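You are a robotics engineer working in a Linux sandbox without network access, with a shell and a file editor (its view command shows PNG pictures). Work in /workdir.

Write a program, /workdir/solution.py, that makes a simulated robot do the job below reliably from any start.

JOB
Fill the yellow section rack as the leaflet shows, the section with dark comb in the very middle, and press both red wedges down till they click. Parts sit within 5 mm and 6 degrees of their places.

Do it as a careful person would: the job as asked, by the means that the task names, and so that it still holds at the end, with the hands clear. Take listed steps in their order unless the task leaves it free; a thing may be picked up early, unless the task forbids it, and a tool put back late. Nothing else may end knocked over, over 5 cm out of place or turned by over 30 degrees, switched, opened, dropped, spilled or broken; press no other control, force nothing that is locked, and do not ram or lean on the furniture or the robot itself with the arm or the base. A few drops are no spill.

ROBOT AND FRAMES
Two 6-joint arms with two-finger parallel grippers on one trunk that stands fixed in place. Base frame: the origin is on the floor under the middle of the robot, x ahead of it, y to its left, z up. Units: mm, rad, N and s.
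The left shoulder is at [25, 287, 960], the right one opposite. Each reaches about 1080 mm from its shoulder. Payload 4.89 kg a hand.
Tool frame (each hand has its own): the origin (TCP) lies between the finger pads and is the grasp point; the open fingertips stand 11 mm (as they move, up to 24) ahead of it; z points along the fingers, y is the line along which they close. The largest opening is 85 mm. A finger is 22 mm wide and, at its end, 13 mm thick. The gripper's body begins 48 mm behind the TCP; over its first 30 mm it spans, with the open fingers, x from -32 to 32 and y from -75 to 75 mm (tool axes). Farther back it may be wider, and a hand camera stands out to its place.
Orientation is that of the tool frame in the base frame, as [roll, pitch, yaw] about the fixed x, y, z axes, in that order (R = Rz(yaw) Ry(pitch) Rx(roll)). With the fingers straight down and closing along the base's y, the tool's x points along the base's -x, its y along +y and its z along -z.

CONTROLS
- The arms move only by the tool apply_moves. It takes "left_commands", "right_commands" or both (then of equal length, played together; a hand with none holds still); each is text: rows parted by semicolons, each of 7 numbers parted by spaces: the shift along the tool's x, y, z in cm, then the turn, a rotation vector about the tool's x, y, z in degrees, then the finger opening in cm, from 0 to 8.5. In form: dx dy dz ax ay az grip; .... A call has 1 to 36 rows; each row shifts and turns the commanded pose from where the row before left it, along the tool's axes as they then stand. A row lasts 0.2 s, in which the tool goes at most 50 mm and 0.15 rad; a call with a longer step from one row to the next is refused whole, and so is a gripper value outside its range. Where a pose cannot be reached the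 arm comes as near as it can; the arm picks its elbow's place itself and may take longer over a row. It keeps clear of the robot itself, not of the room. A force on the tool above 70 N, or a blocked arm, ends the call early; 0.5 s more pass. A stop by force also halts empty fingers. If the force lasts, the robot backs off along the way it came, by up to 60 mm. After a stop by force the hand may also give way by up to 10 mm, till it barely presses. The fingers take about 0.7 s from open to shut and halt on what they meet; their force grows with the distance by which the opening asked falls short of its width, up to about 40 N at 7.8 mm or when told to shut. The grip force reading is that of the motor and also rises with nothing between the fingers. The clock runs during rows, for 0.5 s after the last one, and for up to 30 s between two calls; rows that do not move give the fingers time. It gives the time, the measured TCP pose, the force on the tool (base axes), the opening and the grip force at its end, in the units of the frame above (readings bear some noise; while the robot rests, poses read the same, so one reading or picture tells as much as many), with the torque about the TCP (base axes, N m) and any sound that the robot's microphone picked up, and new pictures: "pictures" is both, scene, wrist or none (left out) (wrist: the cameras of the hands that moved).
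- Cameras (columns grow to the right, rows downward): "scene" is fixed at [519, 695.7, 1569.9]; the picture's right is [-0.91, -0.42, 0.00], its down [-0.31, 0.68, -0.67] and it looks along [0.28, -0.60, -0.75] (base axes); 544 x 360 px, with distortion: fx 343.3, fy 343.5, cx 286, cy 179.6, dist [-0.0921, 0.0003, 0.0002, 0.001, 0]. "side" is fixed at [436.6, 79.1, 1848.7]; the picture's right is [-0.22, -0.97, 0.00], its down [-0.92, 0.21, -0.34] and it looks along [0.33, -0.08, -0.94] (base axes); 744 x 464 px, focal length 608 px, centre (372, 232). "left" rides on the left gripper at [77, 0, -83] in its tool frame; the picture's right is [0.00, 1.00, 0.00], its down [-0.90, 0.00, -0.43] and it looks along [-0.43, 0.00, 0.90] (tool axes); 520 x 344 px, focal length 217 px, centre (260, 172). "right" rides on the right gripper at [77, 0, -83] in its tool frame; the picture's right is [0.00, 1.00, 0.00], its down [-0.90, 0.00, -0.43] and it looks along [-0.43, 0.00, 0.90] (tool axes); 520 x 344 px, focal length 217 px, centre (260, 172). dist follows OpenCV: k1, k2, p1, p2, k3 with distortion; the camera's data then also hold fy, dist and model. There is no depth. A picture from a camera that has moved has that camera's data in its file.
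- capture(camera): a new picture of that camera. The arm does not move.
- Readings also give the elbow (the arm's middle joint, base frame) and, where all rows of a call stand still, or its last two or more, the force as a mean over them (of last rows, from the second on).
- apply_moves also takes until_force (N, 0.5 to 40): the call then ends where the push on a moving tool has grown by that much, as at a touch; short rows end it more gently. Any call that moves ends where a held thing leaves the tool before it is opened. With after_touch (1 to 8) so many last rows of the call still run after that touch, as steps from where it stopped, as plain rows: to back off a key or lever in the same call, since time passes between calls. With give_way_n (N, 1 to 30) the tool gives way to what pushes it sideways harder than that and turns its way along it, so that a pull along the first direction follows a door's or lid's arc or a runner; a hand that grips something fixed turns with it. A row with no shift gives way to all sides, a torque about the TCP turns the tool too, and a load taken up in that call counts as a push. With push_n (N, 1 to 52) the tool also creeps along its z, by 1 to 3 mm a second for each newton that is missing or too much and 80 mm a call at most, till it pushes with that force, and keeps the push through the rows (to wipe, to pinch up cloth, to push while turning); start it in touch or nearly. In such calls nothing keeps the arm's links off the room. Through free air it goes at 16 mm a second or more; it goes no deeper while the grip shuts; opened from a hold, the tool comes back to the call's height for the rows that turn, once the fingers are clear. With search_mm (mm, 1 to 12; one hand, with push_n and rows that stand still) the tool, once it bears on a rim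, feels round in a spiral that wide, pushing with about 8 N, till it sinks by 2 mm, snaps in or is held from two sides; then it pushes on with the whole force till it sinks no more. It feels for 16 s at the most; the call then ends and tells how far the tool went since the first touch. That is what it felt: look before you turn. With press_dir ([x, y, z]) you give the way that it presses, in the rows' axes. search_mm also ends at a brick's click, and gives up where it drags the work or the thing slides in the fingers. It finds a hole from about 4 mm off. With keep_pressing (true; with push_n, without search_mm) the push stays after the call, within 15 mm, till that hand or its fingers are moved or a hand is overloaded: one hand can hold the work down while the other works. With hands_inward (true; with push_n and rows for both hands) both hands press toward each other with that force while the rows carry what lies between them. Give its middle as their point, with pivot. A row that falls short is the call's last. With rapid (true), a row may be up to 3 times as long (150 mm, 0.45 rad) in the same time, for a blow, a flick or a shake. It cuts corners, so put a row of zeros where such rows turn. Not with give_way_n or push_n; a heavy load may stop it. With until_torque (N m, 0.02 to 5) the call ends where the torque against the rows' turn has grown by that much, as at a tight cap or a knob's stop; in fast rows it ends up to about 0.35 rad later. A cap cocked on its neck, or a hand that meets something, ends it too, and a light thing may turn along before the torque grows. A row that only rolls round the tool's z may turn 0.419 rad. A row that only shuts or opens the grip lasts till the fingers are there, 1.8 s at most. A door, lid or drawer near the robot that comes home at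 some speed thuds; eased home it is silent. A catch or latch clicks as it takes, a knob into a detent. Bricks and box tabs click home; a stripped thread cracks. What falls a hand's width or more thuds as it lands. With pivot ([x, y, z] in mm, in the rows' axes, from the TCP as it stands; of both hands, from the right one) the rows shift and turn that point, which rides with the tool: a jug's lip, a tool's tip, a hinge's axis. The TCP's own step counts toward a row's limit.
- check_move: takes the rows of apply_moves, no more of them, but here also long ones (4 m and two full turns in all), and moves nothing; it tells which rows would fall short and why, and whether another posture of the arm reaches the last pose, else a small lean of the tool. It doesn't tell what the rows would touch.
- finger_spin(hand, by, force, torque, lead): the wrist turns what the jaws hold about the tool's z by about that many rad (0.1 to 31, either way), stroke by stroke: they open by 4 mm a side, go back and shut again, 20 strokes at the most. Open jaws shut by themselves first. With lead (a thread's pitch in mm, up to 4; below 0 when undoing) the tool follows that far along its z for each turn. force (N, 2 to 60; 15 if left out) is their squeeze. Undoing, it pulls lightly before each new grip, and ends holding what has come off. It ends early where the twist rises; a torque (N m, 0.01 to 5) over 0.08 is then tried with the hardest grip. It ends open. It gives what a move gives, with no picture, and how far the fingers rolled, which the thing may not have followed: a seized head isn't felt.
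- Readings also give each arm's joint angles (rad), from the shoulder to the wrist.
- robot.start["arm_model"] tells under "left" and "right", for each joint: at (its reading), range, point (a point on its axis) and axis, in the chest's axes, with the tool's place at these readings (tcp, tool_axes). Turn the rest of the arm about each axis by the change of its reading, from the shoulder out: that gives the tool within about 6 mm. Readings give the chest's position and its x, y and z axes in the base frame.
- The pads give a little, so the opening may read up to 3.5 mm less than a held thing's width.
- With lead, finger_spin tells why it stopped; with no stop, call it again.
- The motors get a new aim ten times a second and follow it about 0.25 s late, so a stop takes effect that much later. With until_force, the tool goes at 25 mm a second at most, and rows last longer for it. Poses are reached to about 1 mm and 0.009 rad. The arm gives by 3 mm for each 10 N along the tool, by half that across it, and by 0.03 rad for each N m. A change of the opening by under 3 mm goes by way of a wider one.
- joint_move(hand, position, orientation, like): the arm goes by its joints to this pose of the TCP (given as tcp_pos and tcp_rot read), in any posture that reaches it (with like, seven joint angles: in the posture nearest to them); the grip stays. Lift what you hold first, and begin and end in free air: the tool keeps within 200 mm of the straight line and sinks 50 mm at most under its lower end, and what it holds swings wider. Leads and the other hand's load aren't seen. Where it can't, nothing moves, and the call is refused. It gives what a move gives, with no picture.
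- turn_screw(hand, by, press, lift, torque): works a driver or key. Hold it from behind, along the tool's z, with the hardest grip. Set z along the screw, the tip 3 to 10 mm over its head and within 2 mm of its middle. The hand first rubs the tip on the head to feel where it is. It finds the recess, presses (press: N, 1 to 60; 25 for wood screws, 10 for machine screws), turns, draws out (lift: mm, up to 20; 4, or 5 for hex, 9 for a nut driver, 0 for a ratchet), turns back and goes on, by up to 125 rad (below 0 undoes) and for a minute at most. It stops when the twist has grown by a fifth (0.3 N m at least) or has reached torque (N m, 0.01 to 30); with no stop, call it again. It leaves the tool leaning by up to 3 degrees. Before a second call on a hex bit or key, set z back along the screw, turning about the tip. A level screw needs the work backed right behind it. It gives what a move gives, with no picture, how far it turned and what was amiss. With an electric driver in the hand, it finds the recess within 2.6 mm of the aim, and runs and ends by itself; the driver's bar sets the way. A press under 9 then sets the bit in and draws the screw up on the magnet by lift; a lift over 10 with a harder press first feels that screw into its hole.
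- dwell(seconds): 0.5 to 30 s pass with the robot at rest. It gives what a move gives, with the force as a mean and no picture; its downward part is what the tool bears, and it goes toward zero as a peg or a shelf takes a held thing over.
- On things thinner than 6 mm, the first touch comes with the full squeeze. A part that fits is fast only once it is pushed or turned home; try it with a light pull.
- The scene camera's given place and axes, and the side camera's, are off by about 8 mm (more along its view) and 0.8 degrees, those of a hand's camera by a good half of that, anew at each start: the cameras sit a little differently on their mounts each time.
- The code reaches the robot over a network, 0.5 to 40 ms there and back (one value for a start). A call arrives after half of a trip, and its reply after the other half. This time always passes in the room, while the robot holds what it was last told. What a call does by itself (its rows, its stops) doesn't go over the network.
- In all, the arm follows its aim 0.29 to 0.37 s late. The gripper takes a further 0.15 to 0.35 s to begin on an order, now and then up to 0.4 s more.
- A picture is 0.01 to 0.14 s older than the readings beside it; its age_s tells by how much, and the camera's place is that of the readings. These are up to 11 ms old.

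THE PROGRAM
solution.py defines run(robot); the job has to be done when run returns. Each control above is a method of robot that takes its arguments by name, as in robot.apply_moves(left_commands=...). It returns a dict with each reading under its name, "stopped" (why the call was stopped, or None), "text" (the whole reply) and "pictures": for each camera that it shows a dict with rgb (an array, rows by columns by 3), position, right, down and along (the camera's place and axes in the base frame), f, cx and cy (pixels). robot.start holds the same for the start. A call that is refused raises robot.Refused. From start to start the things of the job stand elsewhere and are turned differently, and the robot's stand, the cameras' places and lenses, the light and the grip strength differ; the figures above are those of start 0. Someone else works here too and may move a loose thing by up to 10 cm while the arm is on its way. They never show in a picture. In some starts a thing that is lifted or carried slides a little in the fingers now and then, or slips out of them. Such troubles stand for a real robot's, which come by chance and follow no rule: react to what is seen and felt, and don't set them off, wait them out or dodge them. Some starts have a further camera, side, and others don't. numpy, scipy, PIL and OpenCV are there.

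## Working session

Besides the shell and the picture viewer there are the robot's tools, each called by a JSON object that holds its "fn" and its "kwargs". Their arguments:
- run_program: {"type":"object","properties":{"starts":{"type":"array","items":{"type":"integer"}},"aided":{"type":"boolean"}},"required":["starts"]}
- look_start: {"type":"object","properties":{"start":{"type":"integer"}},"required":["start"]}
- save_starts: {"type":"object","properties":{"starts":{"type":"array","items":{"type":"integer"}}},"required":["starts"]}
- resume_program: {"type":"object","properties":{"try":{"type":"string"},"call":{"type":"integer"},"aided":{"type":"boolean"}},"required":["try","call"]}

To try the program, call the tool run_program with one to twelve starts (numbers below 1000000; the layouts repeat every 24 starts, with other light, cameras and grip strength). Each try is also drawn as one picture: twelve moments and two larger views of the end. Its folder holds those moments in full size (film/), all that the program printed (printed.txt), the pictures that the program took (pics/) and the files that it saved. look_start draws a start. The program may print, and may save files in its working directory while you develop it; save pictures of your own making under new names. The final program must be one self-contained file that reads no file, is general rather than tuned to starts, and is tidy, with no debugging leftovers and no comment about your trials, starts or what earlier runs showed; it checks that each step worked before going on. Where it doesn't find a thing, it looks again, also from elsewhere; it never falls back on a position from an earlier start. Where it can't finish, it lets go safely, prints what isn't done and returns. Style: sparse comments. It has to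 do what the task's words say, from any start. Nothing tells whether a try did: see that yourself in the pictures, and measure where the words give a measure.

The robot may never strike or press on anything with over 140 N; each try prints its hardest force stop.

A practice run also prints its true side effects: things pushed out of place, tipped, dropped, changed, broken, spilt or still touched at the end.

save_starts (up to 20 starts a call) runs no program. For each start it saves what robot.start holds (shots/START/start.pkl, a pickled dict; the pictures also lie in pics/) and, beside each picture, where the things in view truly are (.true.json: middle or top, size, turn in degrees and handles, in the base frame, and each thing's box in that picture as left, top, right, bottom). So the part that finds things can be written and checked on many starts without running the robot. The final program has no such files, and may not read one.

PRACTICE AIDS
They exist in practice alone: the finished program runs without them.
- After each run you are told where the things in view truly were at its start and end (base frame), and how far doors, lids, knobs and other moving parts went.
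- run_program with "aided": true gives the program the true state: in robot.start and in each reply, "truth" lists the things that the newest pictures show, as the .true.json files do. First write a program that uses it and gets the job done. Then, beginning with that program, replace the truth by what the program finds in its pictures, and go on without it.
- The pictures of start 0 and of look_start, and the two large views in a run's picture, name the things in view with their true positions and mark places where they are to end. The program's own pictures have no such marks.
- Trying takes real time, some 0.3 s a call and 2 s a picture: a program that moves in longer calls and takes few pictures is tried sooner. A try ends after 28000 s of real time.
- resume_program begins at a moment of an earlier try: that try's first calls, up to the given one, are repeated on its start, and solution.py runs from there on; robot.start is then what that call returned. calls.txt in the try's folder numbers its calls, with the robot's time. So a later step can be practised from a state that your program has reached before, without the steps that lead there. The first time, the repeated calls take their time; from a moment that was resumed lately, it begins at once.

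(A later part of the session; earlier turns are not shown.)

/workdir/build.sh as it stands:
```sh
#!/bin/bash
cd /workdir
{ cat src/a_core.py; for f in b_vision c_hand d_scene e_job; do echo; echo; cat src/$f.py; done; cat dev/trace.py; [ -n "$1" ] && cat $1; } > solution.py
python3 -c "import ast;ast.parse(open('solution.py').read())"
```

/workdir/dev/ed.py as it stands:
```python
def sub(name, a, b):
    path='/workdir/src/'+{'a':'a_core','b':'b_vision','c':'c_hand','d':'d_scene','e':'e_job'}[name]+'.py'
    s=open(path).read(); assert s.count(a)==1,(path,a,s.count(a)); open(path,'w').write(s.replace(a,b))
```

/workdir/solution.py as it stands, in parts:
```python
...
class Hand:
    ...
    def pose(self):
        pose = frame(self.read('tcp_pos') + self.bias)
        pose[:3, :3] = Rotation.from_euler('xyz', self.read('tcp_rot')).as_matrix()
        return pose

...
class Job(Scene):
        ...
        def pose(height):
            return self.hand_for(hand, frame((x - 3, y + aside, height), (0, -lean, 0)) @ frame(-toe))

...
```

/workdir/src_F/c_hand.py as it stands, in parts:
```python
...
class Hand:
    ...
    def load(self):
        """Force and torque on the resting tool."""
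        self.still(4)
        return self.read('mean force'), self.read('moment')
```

```bash
cd /workdir/dev && python3 - <<'EOF'
from ed import sub
sub('a', '''def tilt_of(pose):
    return np.degrees(np.arccos(np.clip(pose[2, 2], -1, 1)))


''', '')
EOF
cd /workdir; cat >> dev/trace.py <<'EOF'

def tilt_of(pose): return np.degrees(np.arccos(np.clip(pose[2, 2], -1, 1)))
EOF
python3 dev/final.py; rm -rf src_G; cp -r src src_G; cp solution.py dev/clean_G.py; df -h /workdir | tail -1
```

```text
unused in lower_wedge {'attempt'}
undefined set() 1572 lines
/dev/vda        252G  3.6G   78G   5% /
```

{"fn": "run_program", "kwargs": {"starts": [124,125,126,127,128,129,130,131,132,133,134,135]}}

```text
start 124: the program ran to its end; ended at 1325 s after 626 calls; force stops 0; side effects: none; picture: runs/028_start124/film.png
truly, at the start (base frame, mm): section rack middle [731.0, 14.0, 789.0], turned -86.0 degrees; new section middle [661.0, 288.0, 794.0], turned -90.0 degrees; new section middle [755.0, 314.0, 794.0], turned -98.0 degrees; new section middle [837.0, 276.0, 794.0], turned -83.0 degrees; new section middle [965.0, 308.0, 794.0], turned -72.0 degrees; bait section middle [727.0, -382.0, 794.0], turned -53.0 degrees; new section middle [671.0, -252.0, 794.0], turned -89.0 degrees; new section middle [745.0, -248.0, 794.0], turned -92.0 degrees; new section middle [846.0, -294.0, 794.0], turned -85.0 degrees; new section middle [921.0, -204.0, 794.0], turned -85.0 degrees; slotted separator middle [927.0, 35.0, 790.0], turned -89.0 degrees; slotted separator middle [962.0, 36.0, 790.0], turned -89.0 degrees; follower board middle [890.0, 34.0, 791.0], turned -89.0 degrees; wedge middle [655.0, 441.0, 794.0], turned -94.0 degrees;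 wedge middle [711.0, 437.0, 794.0], turned -94.0 degrees; wedge block middle [683.0, 439.0, 765.0], turned -94.0 degrees
truly, at the end (base frame, mm): section rack middle [733.0, 14.0, 789.0], turned -86.0 degrees; new section middle [789.0, 128.0, 802.0], turned -86.0 degrees; new section middle [798.0, 20.0, 802.0], turned -86.0 degrees; new section middle [738.0, 124.0, 802.0], turned -86.0 degrees; new section middle [1066.0, 331.0, 763.0], turned -96.0 degrees; bait section middle [746.0, 15.0, 802.0], turned -86.0 degrees; new section middle [806.0, -89.0, 802.0], turned -86.0 degrees; new section middle [755.0, -94.0, 802.0], turned -86.0 degrees; new section middle [682.0, 120.0, 802.0], turned -86.0 degrees; new section middle [693.0, 10.0, 802.0], turned -86.0 degrees; slotted separator middle [772.0, 16.0, 793.0], turned -86.0 degrees; slotted separator middle [720.0, 11.0, 793.0], turned -86.0 degrees; follower board middle [887.0, 34.0, 791.0], turned -89.0 degrees; wedge middle [655.0, 441.0, 794.0], turned -94.0 degrees; wedge middle [711.0, 437.0, 794.0], turned -94.0 degrees; wedge block middle [683.0, 439.0, 765.0], turned -94.0 degrees
Stopped: the section 3 of row 3 could not be put in.
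Not done: section 3 of row 3 missing; follower board after row 3 missing; left wedge missing; right wedge missing.

start 125: the program ran to its end; ended at 734 s after 430 calls; force stops 0; side effects: none; picture: runs/028_start125/film.png
truly, at the start (base frame, mm): section rack middle [713.0, 36.0, 789.0], turned -88.0 degrees; new section middle [658.0, 317.0, 794.0], turned -85.0 degrees; new section middle [740.0, 297.0, 794.0], turned -92.0 degrees; new section middle [838.0, 289.0, 794.0], turned -87.0 degrees; new section middle [920.0, 278.0, 794.0], turned -91.0 degrees; bait section middle [829.0, -419.0, 794.0], turned -102.0 degrees; new section middle [639.0, -263.0, 794.0], turned -94.0 degrees; new section middle [753.0, -242.0, 794.0], turned -80.0 degrees; new section middle [838.0, -258.0, 794.0], turned -89.0 degrees; new section middle [925.0, -259.0, 794.0], turned -97.0 degrees; slotted separator middle [918.0, 17.0, 790.0], turned -101.0 degrees; slotted separator middle [952.0, 11.0, 790.0], turned -101.0 degrees; follower board middle [881.0, 25.0, 791.0], turned -101.0 degrees; wedge middle [749.0, 413.0, 794.0], turned -65.0 degrees; wedge middle [800.0, 437.0, 794.0], turned -65.0 degrees; wedge block middle [774.0, 425.0, 765.0], turned -65.0 degrees
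truly, at the end (base frame, mm): section rack middle [714.0, 36.0, 789.0], turned -88.0 degrees; new section middle [775.0, 147.0, 802.0], turned -88.0 degrees; new section middle [778.0, 38.0, 802.0], turned -88.0 degrees; new section middle [723.0, 145.0, 802.0], turned -88.0 degrees; new section middle [671.0, 143.0, 802.0], turned -88.0 degrees; bait section middle [725.0, 35.0, 802.0], turned -88.0 degrees; new section middle [783.0, -71.0, 802.0], turned -88.0 degrees; new section middle [731.0, -73.0, 802.0], turned -88.0 degrees; new section middle [675.0, 35.0, 802.0], turned -88.0 degrees; new section middle [677.0, -74.0, 802.0], turned -88.0 degrees; slotted separator middle [753.0, 37.0, 793.0], turned -88.0 degrees; slotted separator middle [700.0, 35.0, 793.0], turned -88.0 degrees; follower board middle [644.0, 35.0, 793.0], turned -88.0 degrees; wedge middle [628.0, 118.0, 816.0], turned -88.0 degrees; wedge middle [633.0, -52.0, 816.0], turned -89.0 degrees; wedge block middle [774.0, 425.0, 765.0], turned -65.0 degrees
The rack is filled and both wedges have clicked.

start 126: the program ran to its end; ended at 738 s after 452 calls; force stops 0; side effects: none; picture: runs/028_start126/film.png
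truly, at the start (base frame, mm): section rack middle [732.0, 8.0, 789.0], turned -94.0 degrees; new section middle [664.0, 278.0, 794.0], turned -86.0 degrees; new section middle [740.0, 270.0, 794.0], turned -101.0 degrees; new section middle [833.0, 312.0, 794.0], turned -96.0 degrees; new section middle [945.0, 261.0, 794.0], turned -115.0 degrees; bait section middle [716.0, -421.0, 794.0], turned -106.0 degrees; new section middle [646.0, -291.0, 794.0], turned -90.0 degrees; new section middle [732.0, -279.0, 794.0], turned -88.0 degrees; new section middle [839.0, -257.0, 794.0], turned -90.0 degrees; new section middle [940.0, -262.0, 794.0], turned -88.0 degrees; slotted separator middle [929.0, -6.0, 790.0], turned -87.0 degrees; slotted separator middle [964.0, -4.0, 790.0], turned -87.0 degrees; follower board middle [892.0, -8.0, 791.0], turned -87.0 degrees; wedge middle [705.0, 438.0, 794.0], turned -82.0 degrees; wedge middle [761.0, 446.0, 794.0], turned -82.0 degrees; wedge block middle [733.0, 442.0, 765.0], turned -82.0 degrees
truly, at the end (base frame, mm): section rack middle [733.0, 8.0, 789.0], turned -95.0 degrees; new section middle [805.0, 112.0, 802.0], turned -95.0 degrees; new section middle [797.0, 3.0, 802.0], turned -95.0 degrees; new section middle [755.0, 116.0, 802.0], turned -95.0 degrees; new section middle [701.0, 121.0, 802.0], turned -95.0 degrees; bait section middle [746.0, 6.0, 802.0], turned -95.0 degrees; new section middle [789.0, -106.0, 802.0], turned -94.0 degrees; new section middle [736.0, -102.0, 802.0], turned -95.0 degrees; new section middle [692.0, 13.0, 802.0], turned -95.0 degrees; new section middle [686.0, -97.0, 802.0], turned -95.0 degrees; slotted separator middle [772.0, 7.0, 793.0], turned -95.0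 degrees; slotted separator middle [720.0, 9.0, 793.0], turned -95.0 degrees; follower board middle [662.0, 12.0, 793.0], turned -95.0 degrees; wedge middle [657.0, 100.0, 816.0], turned -95.0 degrees; wedge middle [643.0, -70.0, 816.0], turned -95.0 degrees; wedge block middle [733.0, 442.0, 765.0], turned -82.0 degrees
The rack is filled and both wedges have clicked.

start 127: the program ran to its end; ended at 778 s after 483 calls; force stops 0; side effects: none; picture: runs/028_start127/film.png
truly, at the start (base frame, mm): section rack middle [725.0, 23.0, 789.0], turned -92.0 degrees; new section middle [633.0, 299.0, 794.0], turned -90.0 degrees; new section middle [735.0, 310.0, 794.0], turned -129.0 degrees; new section middle [839.0, 281.0, 794.0], turned -82.0 degrees; new section middle [935.0, 248.0, 794.0], turned -112.0 degrees; bait section middle [855.0, -393.0, 794.0], turned -74.0 degrees; new section middle [647.0, -241.0, 794.0], turned -87.0 degrees; new section middle [756.0, -253.0, 794.0], turned -92.0 degrees; new section middle [825.0, -232.0, 794.0], turned -87.0 degrees; new section middle [910.0, -242.0, 794.0], turned -86.0 degrees; slotted separator middle [926.0, -2.0, 790.0], turned -84.0 degrees; slotted separator middle [961.0, 1.0, 790.0], turned -84.0 degrees; follower board middle [889.0, -6.0, 791.0], turned -84.0 degrees; wedge middle [752.0, 444.0, 794.0], turned -53.0 degrees; wedge middle [797.0, 478.0, 794.0], turned -53.0 degrees
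truly, at the end (base frame, mm): section rack middle [724.0, 23.0, 789.0], turned -91.0 degrees; new section middle [791.0, 131.0, 802.0], turned -91.0 degrees; new section middle [788.0, 22.0, 802.0], turned -91.0 degrees; new section middle [738.0, 131.0, 802.0], turned -92.0 degrees; new section middle [687.0, 133.0, 802.0], turned -92.0 degrees; bait section middle [737.0, 21.0, 802.0], turned -91.0 degrees; new section middle [786.0, -86.0, 802.0], turned -91.0 degrees; new section middle [735.0, -87.0, 802.0], turned -91.0 degrees; new section middle [685.0, 24.0, 802.0], turned -91.0 degrees; new section middle [681.0, -85.0, 802.0], turned -91.0 degrees; slotted separator middle [763.0, 22.0, 793.0], turned -91.0 degrees; slotted separator middle [710.0, 25.0, 793.0], turned -91.0 degrees; follower board middle [653.0, 25.0, 793.0], turned -91.0 degrees; wedge middle [642.0, 110.0, 816.0], turned -91.0 degrees; wedge middle [638.0, -60.0, 816.0], turned -91.0 degrees; wedge block middle [774.0, 461.0, 765.0], turned -53.0 degrees
The rack is filled and both wedges have clicked.

start 128: the program ran to its end; ended at 822 s after 469 calls; force stops 0; side effects: none; picture: runs/028_start128/film.png
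truly, at the start (base frame, mm): section rack middle [722.0, 18.0, 789.0], turned -87.0 degrees; new section middle [650.0, 327.0, 794.0], turned -94.0 degrees; new section middle [739.0, 322.0, 794.0], turned -106.0 degrees; new section middle [835.0, 308.0, 794.0], turned -101.0 degrees; new section middle [922.0, 338.0, 794.0], turned -86.0 degrees; bait section middle [804.0, -381.0, 794.0], turned -113.0 degrees; new section middle [675.0, -270.0, 794.0], turned -84.0 degrees; new section middle [745.0, -250.0, 794.0], turned -89.0 degrees; new section middle [811.0, -241.0, 794.0], turned -88.0 degrees; new section middle [928.0, -209.0, 794.0], turned -114.0 degrees; slotted separator middle [940.0, 41.0, 790.0], turned -77.0 degrees; slotted separator middle [974.0, 49.0, 790.0], turned -77.0 degrees; follower board middle [903.0, 33.0, 791.0], turned -77.0 degrees; wedge middle [703.0, 449.0, 794.0], turned -88.0 degrees; wedge middle [759.0, 451.0, 794.0], turned -88.0 degrees; wedge block middle [731.0, 450.0, 765.0], turned -88.0 degrees
truly, at the end (base frame, mm): section rack middle [722.0, 19.0, 789.0], turned -87.0 degrees; new section middle [781.0, 132.0, 802.0], turned -87.0 degrees; new section middle [786.0, 24.0, 802.0], turned -87.0 degrees; new section middle [729.0, 129.0, 802.0], turned -87.0 degrees; new section middle [678.0, 127.0, 802.0], turned -87.0 degrees; bait section middle [735.0, 21.0, 802.0], turned -87.0 degrees; new section middle [792.0, -84.0, 802.0], turned -87.0 degrees; new section middle [739.0, -89.0, 802.0], turned -87.0 degrees; new section middle [683.0, 19.0, 802.0], turned -87.0 degrees; new section middle [688.0, -91.0, 802.0], turned -87.0 degrees; slotted separator middle [761.0, 21.0, 793.0], turned -87.0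 degrees; slotted separator middle [708.0, 19.0, 793.0], turned -87.0 degrees; follower board middle [651.0, 17.0, 793.0], turned -87.0 degrees; wedge middle [635.0, 100.0, 816.0], turned -87.0 degrees; wedge middle [643.0, -70.0, 816.0], turned -87.0 degrees; wedge block middle [731.0, 450.0, 765.0], turned -88.0 degrees
The rack is filled and both wedges have clicked.

start 129: the program ran to its end; ended at 756 s after 475 calls; force stops 0; side effects: none; picture: runs/028_start129/film.png
truly, at the start (base frame, mm): section rack middle [729.0, 6.0, 789.0], turned -89.0 degrees; new section middle [642.0, 304.0, 794.0], turned -97.0 degrees; new section middle [736.0, 271.0, 794.0], turned -116.0 degrees; new section middle [839.0, 293.0, 794.0], turned -96.0 degrees; new section middle [955.0, 296.0, 794.0], turned -63.0 degrees; bait section middle [780.0, -435.0, 794.0], turned -53.0 degrees; new section middle [659.0, -297.0, 794.0], turned -82.0 degrees; new section middle [740.0, -256.0, 794.0], turned -92.0 degrees; new section middle [811.0, -256.0, 794.0], turned -88.0 degrees; new section middle [903.0, -290.0, 794.0], turned -103.0 degrees; slotted separator middle [948.0, 16.0, 790.0], turned -93.0 degrees; slotted separator middle [983.0, 14.0, 790.0], turned -93.0 degrees; follower board middle [910.0, 18.0, 791.0], turned -93.0 degrees; wedge middle [801.0, 441.0, 794.0], turned -118.0 degrees; wedge middle [850.0, 414.0, 794.0], turned -118.0 degrees
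truly, at the end (base frame, mm): section rack middle [727.0, 7.0, 789.0], turned -90.0 degrees; new section middle [792.0, 116.0, 802.0], turned -90.0 degrees; new section middle [792.0, 8.0, 802.0], turned -90.0 degrees; new section middle [740.0, 116.0, 802.0], turned -90.0 degrees; new section middle [688.0, 117.0, 802.0], turned -90.0 degrees; bait section middle [739.0, 6.0, 802.0], turned -90.0 degrees; new section middle [792.0, -102.0, 802.0], turned -90.0 degrees; new section middle [740.0, -102.0, 802.0], turned -90.0 degrees; new section middle [689.0, 9.0, 802.0], turned -90.0 degrees; new section middle [688.0, -101.0, 802.0], turned -90.0 degrees; slotted separator middle [766.0, 9.0, 793.0], turned -90.0 degrees; slotted separator middle [714.0, 9.0, 793.0], turned -90.0 degrees; follower board middle [656.0, 5.0, 793.0], turned -90.0 degrees; wedge middle [644.0, 92.0, 816.0], turned -89.0 degrees; wedge middle [644.0, -78.0, 816.0], turned -90.0 degrees; wedge block middle [826.0, 427.0, 765.0], turned -118.0 degrees
The rack is filled and both wedges have clicked.

start 130: the program ran to its end; ended at 894 s after 566 calls; force stops 0; side effects: none; picture: runs/028_start130/film.png
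truly, at the start (base frame, mm): section rack middle [726.0, 34.0, 789.0], turned -91.0 degrees; new section middle [644.0, 299.0, 794.0], turned -86.0 degrees; new section middle [737.0, 297.0, 794.0], turned -103.0 degrees; new section middle [842.0, 334.0, 794.0], turned -85.0 degrees; new section middle [962.0, 292.0, 794.0], turned -108.0 degrees; bait section middle [760.0, -426.0, 794.0], turned -122.0 degrees; new section middle [652.0, -255.0, 794.0], turned -80.0 degrees; new section middle [754.0, -265.0, 794.0], turned -96.0 degrees; new section middle [841.0, -266.0, 794.0], turned -94.0 degrees; new section middle [931.0, -272.0, 794.0], turned -84.0 degrees; slotted separator middle [918.0, 21.0, 790.0], turned -101.0 degrees; slotted separator middle [953.0, 14.0, 790.0], turned -101.0 degrees; follower board middle [882.0, 28.0, 791.0], turned -101.0 degrees; wedge middle [714.0, 475.0, 794.0], turned -102.0 degrees; wedge middle [768.0, 462.0, 794.0], turned -102.0 degrees; wedge block middle [741.0, 468.0, 765.0], turned -102.0 degrees
truly, at the end (base frame, mm): section rack middle [726.0, 35.0, 789.0], turned -91.0 degrees; new section middle [792.0, 143.0, 802.0], turned -91.0 degrees; new section middle [791.0, 35.0, 802.0], turned -91.0 degrees; new section middle [740.0, 144.0, 802.0], turned -91.0 degrees; new section middle [687.0, 145.0, 802.0], turned -91.0 degrees; bait section middle [739.0, 34.0, 802.0], turned -91.0 degrees; new section middle [789.0, -75.0, 802.0], turned -91.0 degrees; new section middle [737.0, -74.0, 802.0], turned -91.0 degrees; new section middle [687.0, 36.0, 802.0], turned -91.0 degrees; new section middle [684.0, -73.0, 802.0], turned -91.0 degrees; slotted separator middle [765.0, 36.0, 793.0], turned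 -91.0 degrees; slotted separator middle [713.0, 33.0, 793.0], turned -91.0 degrees; follower board middle [655.0, 35.0, 793.0], turned -91.0 degrees; wedge middle [645.0, 122.0, 816.0], turned -91.0 degrees; wedge middle [641.0, -48.0, 816.0], turned -91.0 degrees; wedge block middle [741.0, 468.0, 765.0], turned -103.0 degrees
The rack is filled and both wedges have clicked.

start 131: the program ran to its end; ended at 785 s after 493 calls; force stops 0; side effects: none; picture: runs/028_start131/film.png
truly, at the start (base frame, mm): section rack middle [710.0, 3.0, 789.0], turned -89.0 degrees; new section middle [662.0, 288.0, 794.0], turned -89.0 degrees; new section middle [749.0, 277.0, 794.0], turned -81.0 degrees; new section middle [846.0, 309.0, 794.0], turned -87.0 degrees; new section middle [948.0, 317.0, 794.0], turned -87.0 degrees; bait section middle [745.0, -415.0, 794.0], turned -63.0 degrees; new section middle [629.0, -246.0, 794.0], turned -88.0 degrees; new section middle [728.0, -260.0, 794.0], turned -87.0 degrees; new section middle [815.0, -265.0, 794.0], turned -78.0 degrees; new section middle [905.0, -311.0, 794.0], turned -106.0 degrees; slotted separator middle [940.0, 20.0, 790.0], turned -100.0 degrees; slotted separator middle [975.0, 14.0, 790.0], turned -100.0 degrees; follower board middle [903.0, 27.0, 791.0], turned -100.0 degrees; wedge middle [702.0, 456.0, 794.0], turned -118.0 degrees; wedge middle [751.0, 430.0, 794.0], turned -118.0 degrees; wedge block middle [727.0, 443.0, 765.0], turned -118.0 degrees
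truly, at the end (base frame, mm): section rack middle [710.0, 4.0, 789.0], turned -90.0 degrees; new section middle [773.0, 113.0, 802.0], turned -90.0 degrees; new section middle [776.0, 5.0, 802.0], turned -90.0 degrees; new section middle [723.0, 113.0, 802.0], turned -90.0 degrees; new section middle [670.0, 113.0, 802.0], turned -90.0 degrees; bait section middle [723.0, 4.0, 802.0], turned -90.0 degrees; new section middle [776.0, -105.0, 802.0], turned -89.0 degrees; new section middle [723.0, -105.0, 802.0], turned -90.0 degrees; new section middle [671.0, 4.0, 802.0], turned -90.0 degrees; new section middle [672.0, -105.0, 802.0], turned -89.0 degrees; slotted separator middle [749.0, 4.0, 793.0], turned -90.0 degrees; slotted separator middle [697.0, 3.0, 793.0], turned -90.0 degrees; follower board middle [639.0, 2.0, 793.0], turned -90.0 degrees; wedge middle [627.0, 88.0, 816.0], turned -91.0 degrees; wedge middle [627.0, -82.0, 816.0], turned -90.0 degrees; wedge block middle [727.0, 443.0, 765.0], turned -118.0 degrees
The rack is filled and both wedges have clicked.

start 132: the program ran to its end; ended at 690 s after 419 calls; force stops 0; side effects: none; picture: runs/028_start132/film.png
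truly, at the start (base frame, mm): section rack middle [711.0, 9.0, 789.0], turned -91.0 degrees; new section middle [678.0, 279.0, 794.0], turned -91.0 degrees; new section middle [759.0, 286.0, 794.0], turned -82.0 degrees; new section middle [831.0, 291.0, 794.0], turned -91.0 degrees; new section middle [904.0, 337.0, 794.0], turned -91.0 degrees; bait section middle [833.0, -417.0, 794.0], turned -114.0 degrees; new section middle [668.0, -242.0, 794.0], turned -94.0 degrees; new section middle [737.0, -267.0, 794.0], turned -91.0 degrees; new section middle [826.0, -285.0, 794.0], turned -77.0 degrees; new section middle [948.0, -241.0, 794.0], turned -94.0 degrees; slotted separator middle [897.0, 6.0, 790.0], turned -82.0 degrees; slotted separator middle [932.0, 11.0, 790.0], turned -82.0 degrees; follower board middle [860.0, 1.0, 791.0], turned -82.0 degrees; wedge middle [713.0, 481.0, 794.0], turned -120.0 degrees; wedge middle [762.0, 453.0, 794.0], turned -120.0 degrees
truly, at the end (base frame, mm): section rack middle [712.0, 9.0, 789.0], turned -90.0 degrees; new section middle [778.0, 117.0, 802.0], turned -91.0 degrees; new section middle [776.0, 8.0, 802.0], turned -90.0 degrees; new section middle [725.0, 117.0, 802.0], turned -91.0 degrees; new section middle [674.0, 119.0, 802.0], turned -90.0 degrees; bait section middle [726.0, 9.0, 802.0], turned -90.0 degrees; new section middle [776.0, -100.0, 802.0], turned -90.0 degrees; new section middle [724.0, -100.0, 802.0], turned -90.0 degrees; new section middle [673.0, 10.0, 802.0], turned -90.0 degrees; new section middle [672.0, -99.0, 802.0], turned -90.0 degrees; slotted separator middle [751.0, 7.0, 793.0], turned -90.0 degrees; slotted separator middle [699.0, 10.0, 793.0], turned -90.0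 degrees; follower board middle [642.0, 10.0, 793.0], turned -90.0 degrees; wedge middle [630.0, 94.0, 816.0], turned -91.0 degrees; wedge middle [629.0, -76.0, 816.0], turned -90.0 degrees; wedge block middle [738.0, 467.0, 765.0], turned -120.0 degrees
The rack is filled and both wedges have clicked.

start 133: the program ran to its end; ended at 708 s after 439 calls; force stops 0; side effects: none; picture: runs/028_start133/film.png
truly, at the start (base frame, mm): section rack middle [711.0, 36.0, 789.0], turned -92.0 degrees; new section middle [661.0, 295.0, 794.0], turned -87.0 degrees; new section middle [757.0, 290.0, 794.0], turned -97.0 degrees; new section middle [845.0, 316.0, 794.0], turned -96.0 degrees; new section middle [944.0, 316.0, 794.0], turned -87.0 degrees; bait section middle [849.0, -387.0, 794.0], turned -79.0 degrees; new section middle [658.0, -284.0, 794.0], turned -98.0 degrees; new section middle [758.0, -257.0, 794.0], turned -86.0 degrees; new section middle [837.0, -246.0, 794.0], turned -88.0 degrees; new section middle [942.0, -251.0, 794.0], turned -66.0 degrees; slotted separator middle [895.0, 10.0, 790.0], turned -93.0 degrees; slotted separator middle [929.0, 9.0, 790.0], turned -93.0 degrees; follower board middle [857.0, 12.0, 791.0], turned -93.0 degrees; wedge middle [653.0, 407.0, 794.0], turned -68.0 degrees; wedge middle [705.0, 429.0, 794.0], turned -68.0 degrees; wedge block middle [679.0, 418.0, 765.0], turned -68.0 degrees
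truly, at the end (base frame, mm): section rack middle [713.0, 36.0, 789.0], turned -92.0 degrees; new section middle [780.0, 143.0, 802.0], turned -92.0 degrees; new section middle [777.0, 35.0, 802.0], turned -92.0 degrees; new section middle [729.0, 145.0, 802.0], turned -92.0 degrees; new section middle [678.0, 147.0, 802.0], turned -92.0 degrees; bait section middle [725.0, 35.0, 802.0], turned -92.0 degrees; new section middle [773.0, -74.0, 802.0], turned -92.0 degrees; new section middle [722.0, -73.0, 802.0], turned -92.0 degrees; new section middle [672.0, 38.0, 802.0], turned -92.0 degrees; new section middle [671.0, -71.0, 802.0], turned -92.0 degrees; slotted separator middle [751.0, 33.0, 793.0], turned -92.0 degrees; slotted separator middle [699.0, 34.0, 793.0], turned -92.0 degrees; follower board middle [642.0, 39.0, 793.0], turned -92.0 degrees; wedge middle [632.0, 124.0, 816.0], turned -92.0 degrees; wedge middle [627.0, -46.0, 816.0], turned -92.0 degrees; wedge block middle [679.0, 418.0, 765.0], turned -68.0 degrees
The rack is filled and both wedges have clicked.

start 134: the program ran to its end; ended at 808 s after 488 calls; force stops 0; side effects: none; picture: runs/028_start134/film.png
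truly, at the start (base frame, mm): section rack middle [719.0, 12.0, 789.0], turned -86.0 degrees; new section middle [666.0, 281.0, 794.0], turned -83.0 degrees; new section middle [738.0, 297.0, 794.0], turned -87.0 degrees; new section middle [824.0, 294.0, 794.0], turned -91.0 degrees; new section middle [944.0, 315.0, 794.0], turned -99.0 degrees; bait section middle [735.0, -388.0, 794.0], turned -107.0 degrees; new section middle [651.0, -265.0, 794.0], turned -84.0 degrees; new section middle [743.0, -243.0, 794.0], turned -96.0 degrees; new section middle [839.0, -299.0, 794.0], turned -78.0 degrees; new section middle [915.0, -256.0, 794.0], turned -94.0 degrees; slotted separator middle [909.0, 9.0, 790.0], turned -93.0 degrees; slotted separator middle [944.0, 7.0, 790.0], turned -93.0 degrees; follower board middle [872.0, 11.0, 791.0], turned -93.0 degrees; wedge middle [700.0, 436.0, 794.0], turned -117.0 degrees; wedge middle [750.0, 411.0, 794.0], turned -117.0 degrees; wedge block middle [725.0, 424.0, 765.0], turned -117.0 degrees
truly, at the end (base frame, mm): section rack middle [719.0, 12.0, 789.0], turned -86.0 degrees; new section middle [777.0, 125.0, 802.0], turned -86.0 degrees; new section middle [785.0, 17.0, 802.0], turned -86.0 degrees; new section middle [726.0, 122.0, 802.0], turned -86.0 degrees; new section middle [673.0, 119.0, 802.0], turned -86.0 degrees; bait section middle [731.0, 13.0, 802.0], turned -86.0 degrees; new section middle [792.0, -92.0, 802.0], turned -86.0 degrees; new section middle [739.0, -96.0, 802.0], turned -86.0 degrees; new section middle [680.0, 10.0, 802.0], turned -86.0 degrees; new section middle [687.0, -99.0, 802.0], turned -86.0 degrees; slotted separator middle [759.0, 14.0, 793.0], turned -86.0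 degrees; slotted separator middle [706.0, 9.0, 793.0], turned -86.0 degrees; follower board middle [649.0, 9.0, 793.0], turned -86.0 degrees; wedge middle [631.0, 92.0, 816.0], turned -86.0 degrees; wedge middle [642.0, -78.0, 816.0], turned -86.0 degrees; wedge block middle [725.0, 424.0, 765.0], turned -117.0 degrees
The rack is filled and both wedges have clicked.

start 135: the program ran to its end; ended at 822 s after 504 calls; force stops 0; side effects: none; picture: runs/028_start135/film.png
truly, at the start (base frame, mm): section rack middle [718.0, 29.0, 789.0], turned -90.0 degrees; new section middle [641.0, 288.0, 794.0], turned -81.0 degrees; new section middle [717.0, 301.0, 794.0], turned -92.0 degrees; new section middle [806.0, 348.0, 794.0], turned -117.0 degrees; new section middle [915.0, 311.0, 794.0], turned -85.0 degrees; bait section middle [774.0, -427.0, 794.0], turned -71.0 degrees; new section middle [660.0, -257.0, 794.0], turned -88.0 degrees; new section middle [746.0, -236.0, 794.0], turned -83.0 degrees; new section middle [834.0, -249.0, 794.0], turned -102.0 degrees; new section middle [935.0, -285.0, 794.0], turned -90.0 degrees; slotted separator middle [946.0, 19.0, 790.0], turned -93.0 degrees; slotted separator middle [981.0, 17.0, 790.0], turned -93.0 degrees; follower board middle [909.0, 21.0, 791.0], turned -93.0 degrees; wedge middle [645.0, 438.0, 794.0], turned -102.0 degrees; wedge middle [700.0, 426.0, 794.0], turned -102.0 degrees; wedge block middle [673.0, 432.0, 765.0], turned -102.0 degrees
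truly, at the end (base frame, mm): section rack middle [716.0, 29.0, 789.0], turned -91.0 degrees; new section middle [782.0, 138.0, 802.0], turned -91.0 degrees; new section middle [782.0, 30.0, 802.0], turned -91.0 degrees; new section middle [730.0, 137.0, 802.0], turned -91.0 degrees; new section middle [679.0, 139.0, 802.0], turned -91.0 degrees; bait section middle [728.0, 28.0, 802.0], turned -91.0 degrees; new section middle [780.0, -78.0, 802.0], turned -91.0 degrees; new section middle [729.0, -80.0, 802.0], turned -91.0 degrees; new section middle [676.0, 30.0, 802.0], turned -91.0 degrees; new section middle [676.0, -78.0, 802.0], turned -91.0 degrees; slotted separator middle [756.0, 28.0, 793.0], turned -91.0 degrees; slotted separator middle [703.0, 30.0, 793.0], turned -91.0 degrees; follower board middle [645.0, 28.0, 793.0], turned -91.0 degrees; wedge middle [634.0, 115.0, 816.0], turned -91.0 degrees; wedge middle [632.0, -55.0, 816.0], turned -90.0 degrees; wedge block middle [673.0, 432.0, 765.0], turned -102.0 degrees
The rack is filled and both wedges have clicked.
```

View /workdir/runs/028_start124/film.png

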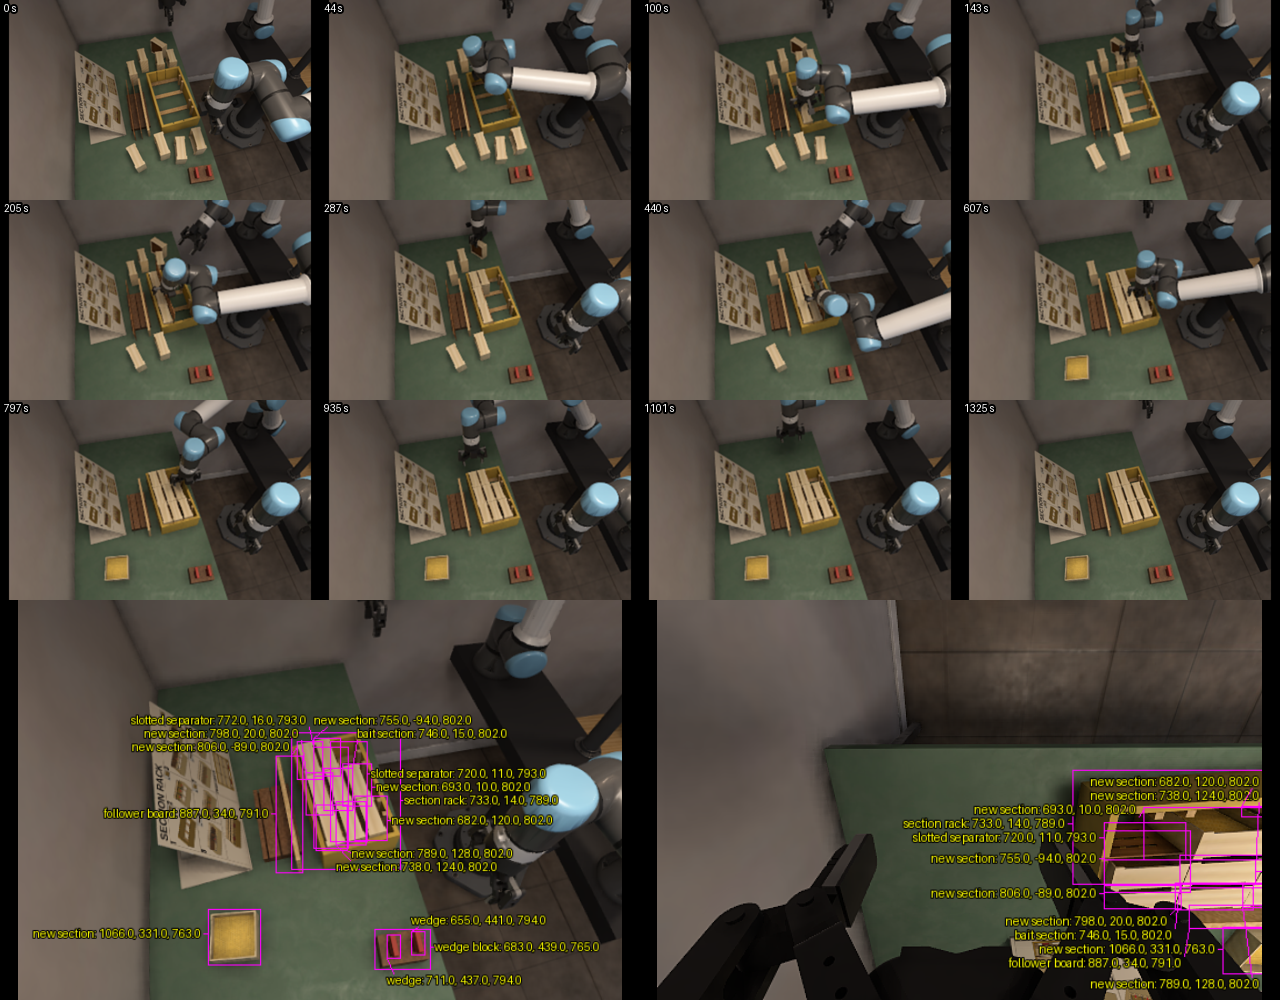

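```bash
cd /workdir/runs/028_start124; ls pics | wc -l; head -5 calls.txt; grep -n -i "stop\|left the\|thud" calls.txt | head; ls pics | head -5; sed -n 225,330p calls.txt | tr '\n' '|' | cut -c1-4000
```

```text
378
1 1.9 s apply_moves
2 3.5 s apply_moves
3 3.5 s capture
4 8.2 s apply_moves
5 8.2 s capture
000_left.json
000_left.png
000_right.json
000_right.png
000_scene.json
225 382.1 s apply_moves|226 383.3 s apply_moves|227 384.8 s apply_moves|228 386.0 s apply_moves|229 387.4 s apply_moves|230 388.4 s apply_moves|231 389.9 s apply_moves|232 390.9 s apply_moves|233 392.3 s apply_moves|234 393.3 s apply_moves|235 394.8 s apply_moves|236 395.8 s apply_moves|237 397.2 s apply_moves|238 398.2 s apply_moves|239 399.7 s apply_moves|240 400.7 s apply_moves|241 402.1 s apply_moves|242 403.1 s apply_moves|243 404.6 s apply_moves|244 405.6 s apply_moves|245 407.0 s apply_moves|246 408.2 s apply_moves|247 409.7 s apply_moves|248 410.7 s apply_moves|249 412.1 s apply_moves|250 413.1 s apply_moves|251 414.6 s apply_moves|252 415.6 s apply_moves|253 417.0 s apply_moves|254 417.0 s capture|255 418.1 s apply_moves|256 419.6 s apply_moves|257 420.8 s apply_moves|258 422.2 s apply_moves|259 423.5 s apply_moves|260 424.9 s apply_moves|261 424.9 s capture|262 425.8 s apply_moves|263 426.8 s apply_moves|264 427.7 s apply_moves|265 428.5 s apply_moves|266 429.9 s apply_moves|267 431.1 s apply_moves|268 432.6 s apply_moves|269 433.8 s apply_moves|270 435.2 s apply_moves|271 436.4 s apply_moves|272 437.9 s apply_moves|273 437.9 s capture|274 439.6 s apply_moves|275 442.1 s apply_moves|276 443.3 s apply_moves|277 444.7 s apply_moves|278 444.7 s capture|279 444.8 s capture|280 447.7 s apply_moves|281 453.8 s apply_moves|282 453.8 s capture|283 455.1 s apply_moves|284 455.9 s apply_moves|285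 458.7 s apply_moves|286 460.7 s apply_moves|287 461.6 s apply_moves|288 463.4 s apply_moves|289 466.4 s apply_moves|290 467.6 s apply_moves|291 468.7 s apply_moves|292 469.7 s apply_moves|293 473.3 s apply_moves|294 473.4 s capture|295 475.4 s apply_moves|296 475.4 s capture|297 478.5 s apply_moves|298 478.5 s capture|299 481.4 s apply_moves|300 481.4 s capture|301 483.2 s apply_moves|302 483.2 s capture|303 487.0 s apply_moves|304 487.0 s capture|305 490.7 s apply_moves|306 490.7 s capture|307 497.0 s apply_moves|308 497.0 s capture|309 498.9 s apply_moves|310 498.9 s capture|311 500.9 s apply_moves|312 500.9 s capture|313 504.6 s apply_moves|314 506.6 s apply_moves|315 506.7 s capture|316 510.3 s apply_moves|317 510.4 s capture|318 516.6 s apply_moves|319 516.6 s capture|320 518.5 s apply_moves|321 518.5 s capture|322 520.6 s apply_moves|323 520.6 s capture|324 546.3 s apply_moves|325 546.3 s capture|326 547.6 s apply_moves|327 550.5 s apply_moves|328 552.5 s apply_moves|329 553.3 s apply_moves|330 555.1 s apply_moves|
```

```bash
cd /workdir/runs/028_start124; python3 - <<'EOF'
import glob,cv2,numpy as np,json
calls=[l.split() for l in open('calls.txt')]
caps=[c for c in calls if c[-1]=='capture']
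fs=sorted(glob.glob('pics/*.png'))
print(len(caps),len(fs),fs[:8])
fs=[f for f in fs if not f.startswith('pics/000')]
sel=[(c,f) for c,f in zip(caps,fs) if 278<=int(c[0])<=325]
ims=[]
for c,f in sel:
    a=cv2.imread(f); cv2.putText(a,f"c{c[0]} {c[1]} {f[5:]}",(4,14),0,0.5,(0,255,255),1); ims.append(a)
    print(c,f,json.load(open(f[:-3]+'json')).get('position'))
ims=ims[2:3]+ims[3:5]+ims[8:9]+ims[9:11]+ims[13:16]
while len(ims)%3: ims.append(ims[0]*0)
cv2.imwrite('/workdir/v/a.png',np.vstack([np.hstack(ims[i:i+3]) for i in range(0,len(ims),3)]))
EOF
```

```text
185 189 ['pics/000_left.png', 'pics/000_right.png', 'pics/000_scene.png', 'pics/000_side.png', 'pics/003_right.png', 'pics/006_right.png', 'pics/008_right.png', 'pics/011_right.png']
['278', '444.7', 's', 'capture'] pics/316_left.png [717.2, 63.4, 1051.4]
['279', '444.8', 's', 'capture'] pics/317_right.png [526.4, -192.5, 1000.3]
['282', '453.8', 's', 'capture'] pics/320_left.png [937.7, 395.2, 972.0]
['294', '473.4', 's', 'capture'] pics/333_left.png [661.1, 100.0, 1151.9]
['296', '475.4', 's', 'capture'] pics/335_left.png [663.7, -79.7, 1141.7]
['298', '478.5', 's', 'capture'] pics/337_left.png [491.2, 189.9, 1005.0]
['300', '481.4', 's', 'capture'] pics/339_left.png [688.1, 81.3, 1035.6]
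['302', '483.2', 's', 'capture'] pics/341_left.png [698.3, -59.5, 1036.0]
['304', '487.0', 's', 'capture'] pics/343_left.png [612.9, 280.0, 1123.6]
['306', '490.7', 's', 'capture'] pics/346_left.png [790.5, 288.4, 1085.5]
['308', '497.0', 's', 'capture'] pics/348_left.png [731.4, 95.8, 1034.2]
['310', '498.9', 's', 'capture'] pics/350_left.png [858.5, 176.9, 1033.2]
['312', '500.9', 's', 'capture'] pics/352_left.png [789.5, 311.4, 1095.2]
['315', '506.7', 's', 'capture'] pics/355_right.png [616.9, -277.7, 1119.0]
['317', '510.4', 's', 'capture'] pics/357_right.png [791.3, -290.8, 1082.1]
['319', '516.6', 's', 'capture'] pics/360_right.png [733.0, -63.5, 1029.2]
['321', '518.5', 's', 'capture'] pics/362_right.png [863.3, -173.1, 1029.3]
['323', '520.6', 's', 'capture'] pics/364_right.png [792.1, -309.0, 1091.8]
['325', '546.3', 's', 'capture'] pics/367_right.png [853.3, -367.0, 981.8]
```

View /workdir/v/a.png

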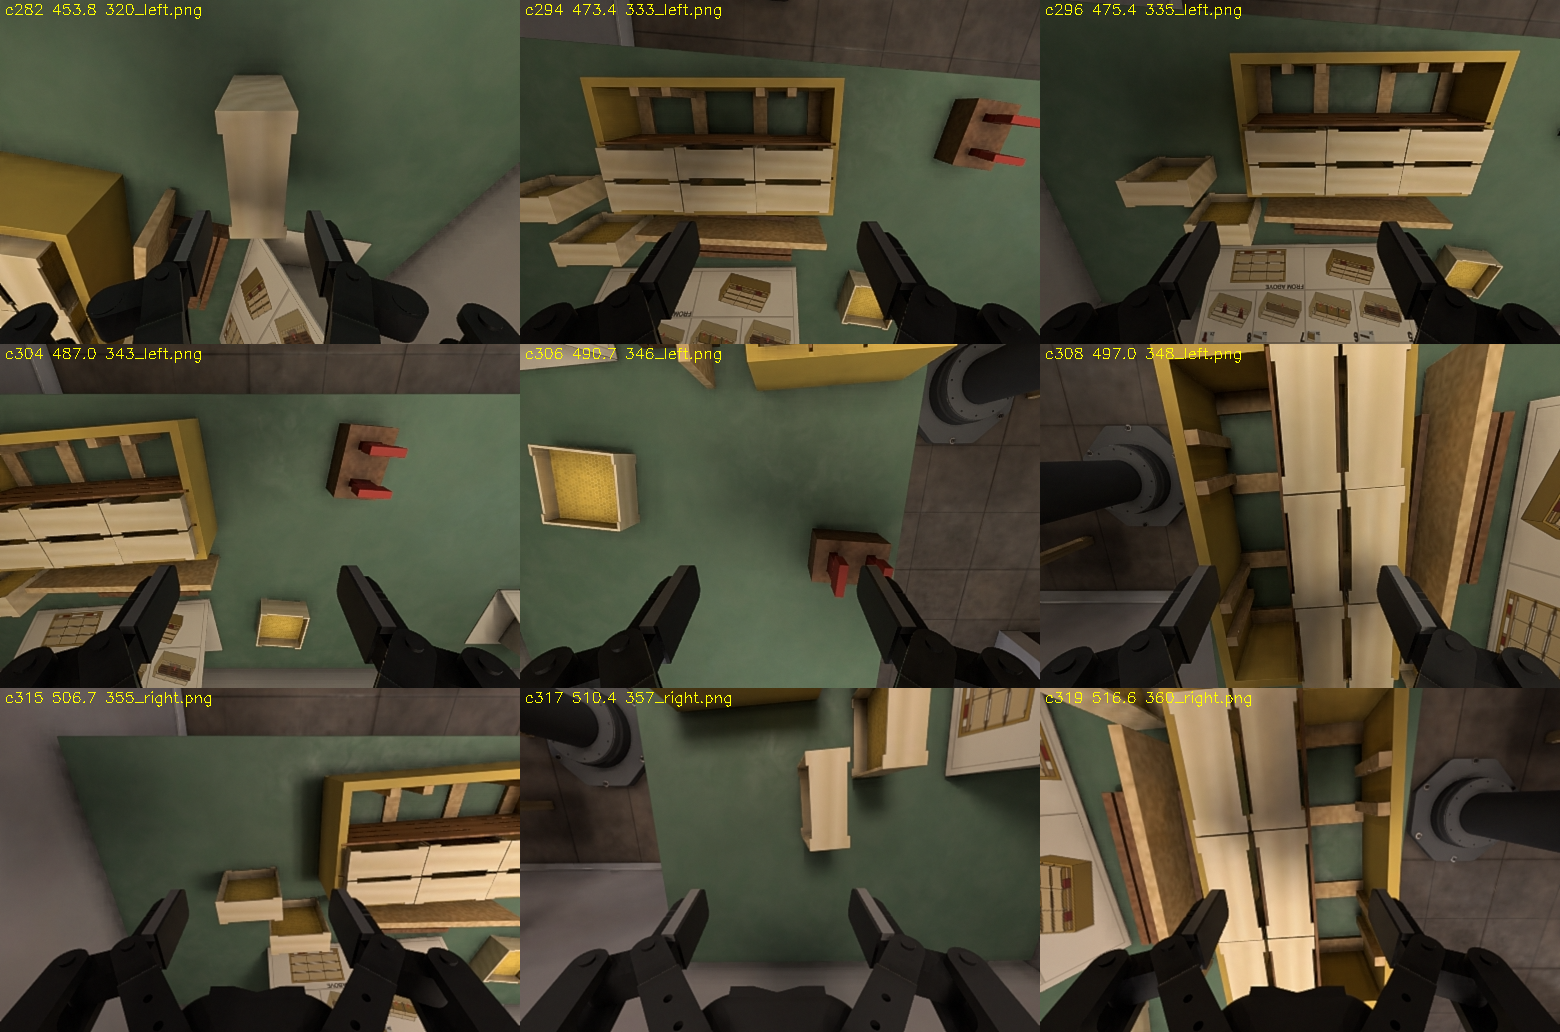

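```bash
cd /workdir; ./build.sh; tail -3 solution.py | cut -c1-100; rm -rf runs/02[456]_*/pics runs/02[456]_*/film
```

```text
    with open('log.pkl', 'ab') as f: pickle.dump(d, f)

def tilt_of(pose): return np.degrees(np.arccos(np.clip(pose[2, 2], -1, 1)))
```

{"fn": "run_program", "kwargs": {"starts": [124]}}

```text
start 124: the program ran to its end; ended at 771 s after 470 calls; force stops 0; side effects: none; picture: runs/029_start124/film.png
truly, at the start (base frame, mm): section rack middle [731.0, 14.0, 789.0], turned -86.0 degrees; new section middle [661.0, 288.0, 794.0], turned -90.0 degrees; new section middle [755.0, 314.0, 794.0], turned -98.0 degrees; new section middle [837.0, 276.0, 794.0], turned -83.0 degrees; new section middle [965.0, 308.0, 794.0], turned -72.0 degrees; bait section middle [727.0, -382.0, 794.0], turned -53.0 degrees; new section middle [671.0, -252.0, 794.0], turned -89.0 degrees; new section middle [745.0, -248.0, 794.0], turned -92.0 degrees; new section middle [846.0, -294.0, 794.0], turned -85.0 degrees; new section middle [921.0, -204.0, 794.0], turned -85.0 degrees; slotted separator middle [927.0, 35.0, 790.0], turned -89.0 degrees; slotted separator middle [962.0, 36.0, 790.0], turned -89.0 degrees; follower board middle [890.0, 34.0, 791.0], turned -89.0 degrees; wedge middle [655.0, 441.0, 794.0], turned -94.0 degrees; wedge middle [711.0, 437.0, 794.0], turned -94.0 degrees; wedge block middle [683.0, 439.0, 765.0], turned -94.0 degrees
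truly, at the end (base frame, mm): section rack middle [732.0, 15.0, 789.0], turned -86.0 degrees; new section middle [788.0, 128.0, 802.0], turned -86.0 degrees; new section middle [797.0, 20.0, 802.0], turned -86.0 degrees; new section middle [738.0, 124.0, 802.0], turned -86.0 degrees; new section middle [685.0, 120.0, 802.0], turned -87.0 degrees; bait section middle [745.0, 15.0, 802.0], turned -87.0 degrees; new section middle [804.0, -90.0, 802.0], turned -86.0 degrees; new section middle [752.0, -93.0, 802.0], turned -86.0 degrees; new section middle [693.0, 13.0, 802.0], turned -86.0 degrees; new section middle [699.0, -97.0, 802.0], turned -86.0 degrees; slotted separator middle [770.0, 15.0, 793.0], turned -86.0 degrees; slotted separator middle [719.0, 14.0, 793.0], turned -86.0 degrees; follower board middle [662.0, 8.0, 793.0], turned -87.0 degrees; wedge middle [643.0, 94.0, 816.0], turned -87.0 degrees; wedge middle [654.0, -75.0, 816.0], turned -87.0 degrees; wedge block middle [683.0, 439.0, 765.0], turned -94.0 degrees
```

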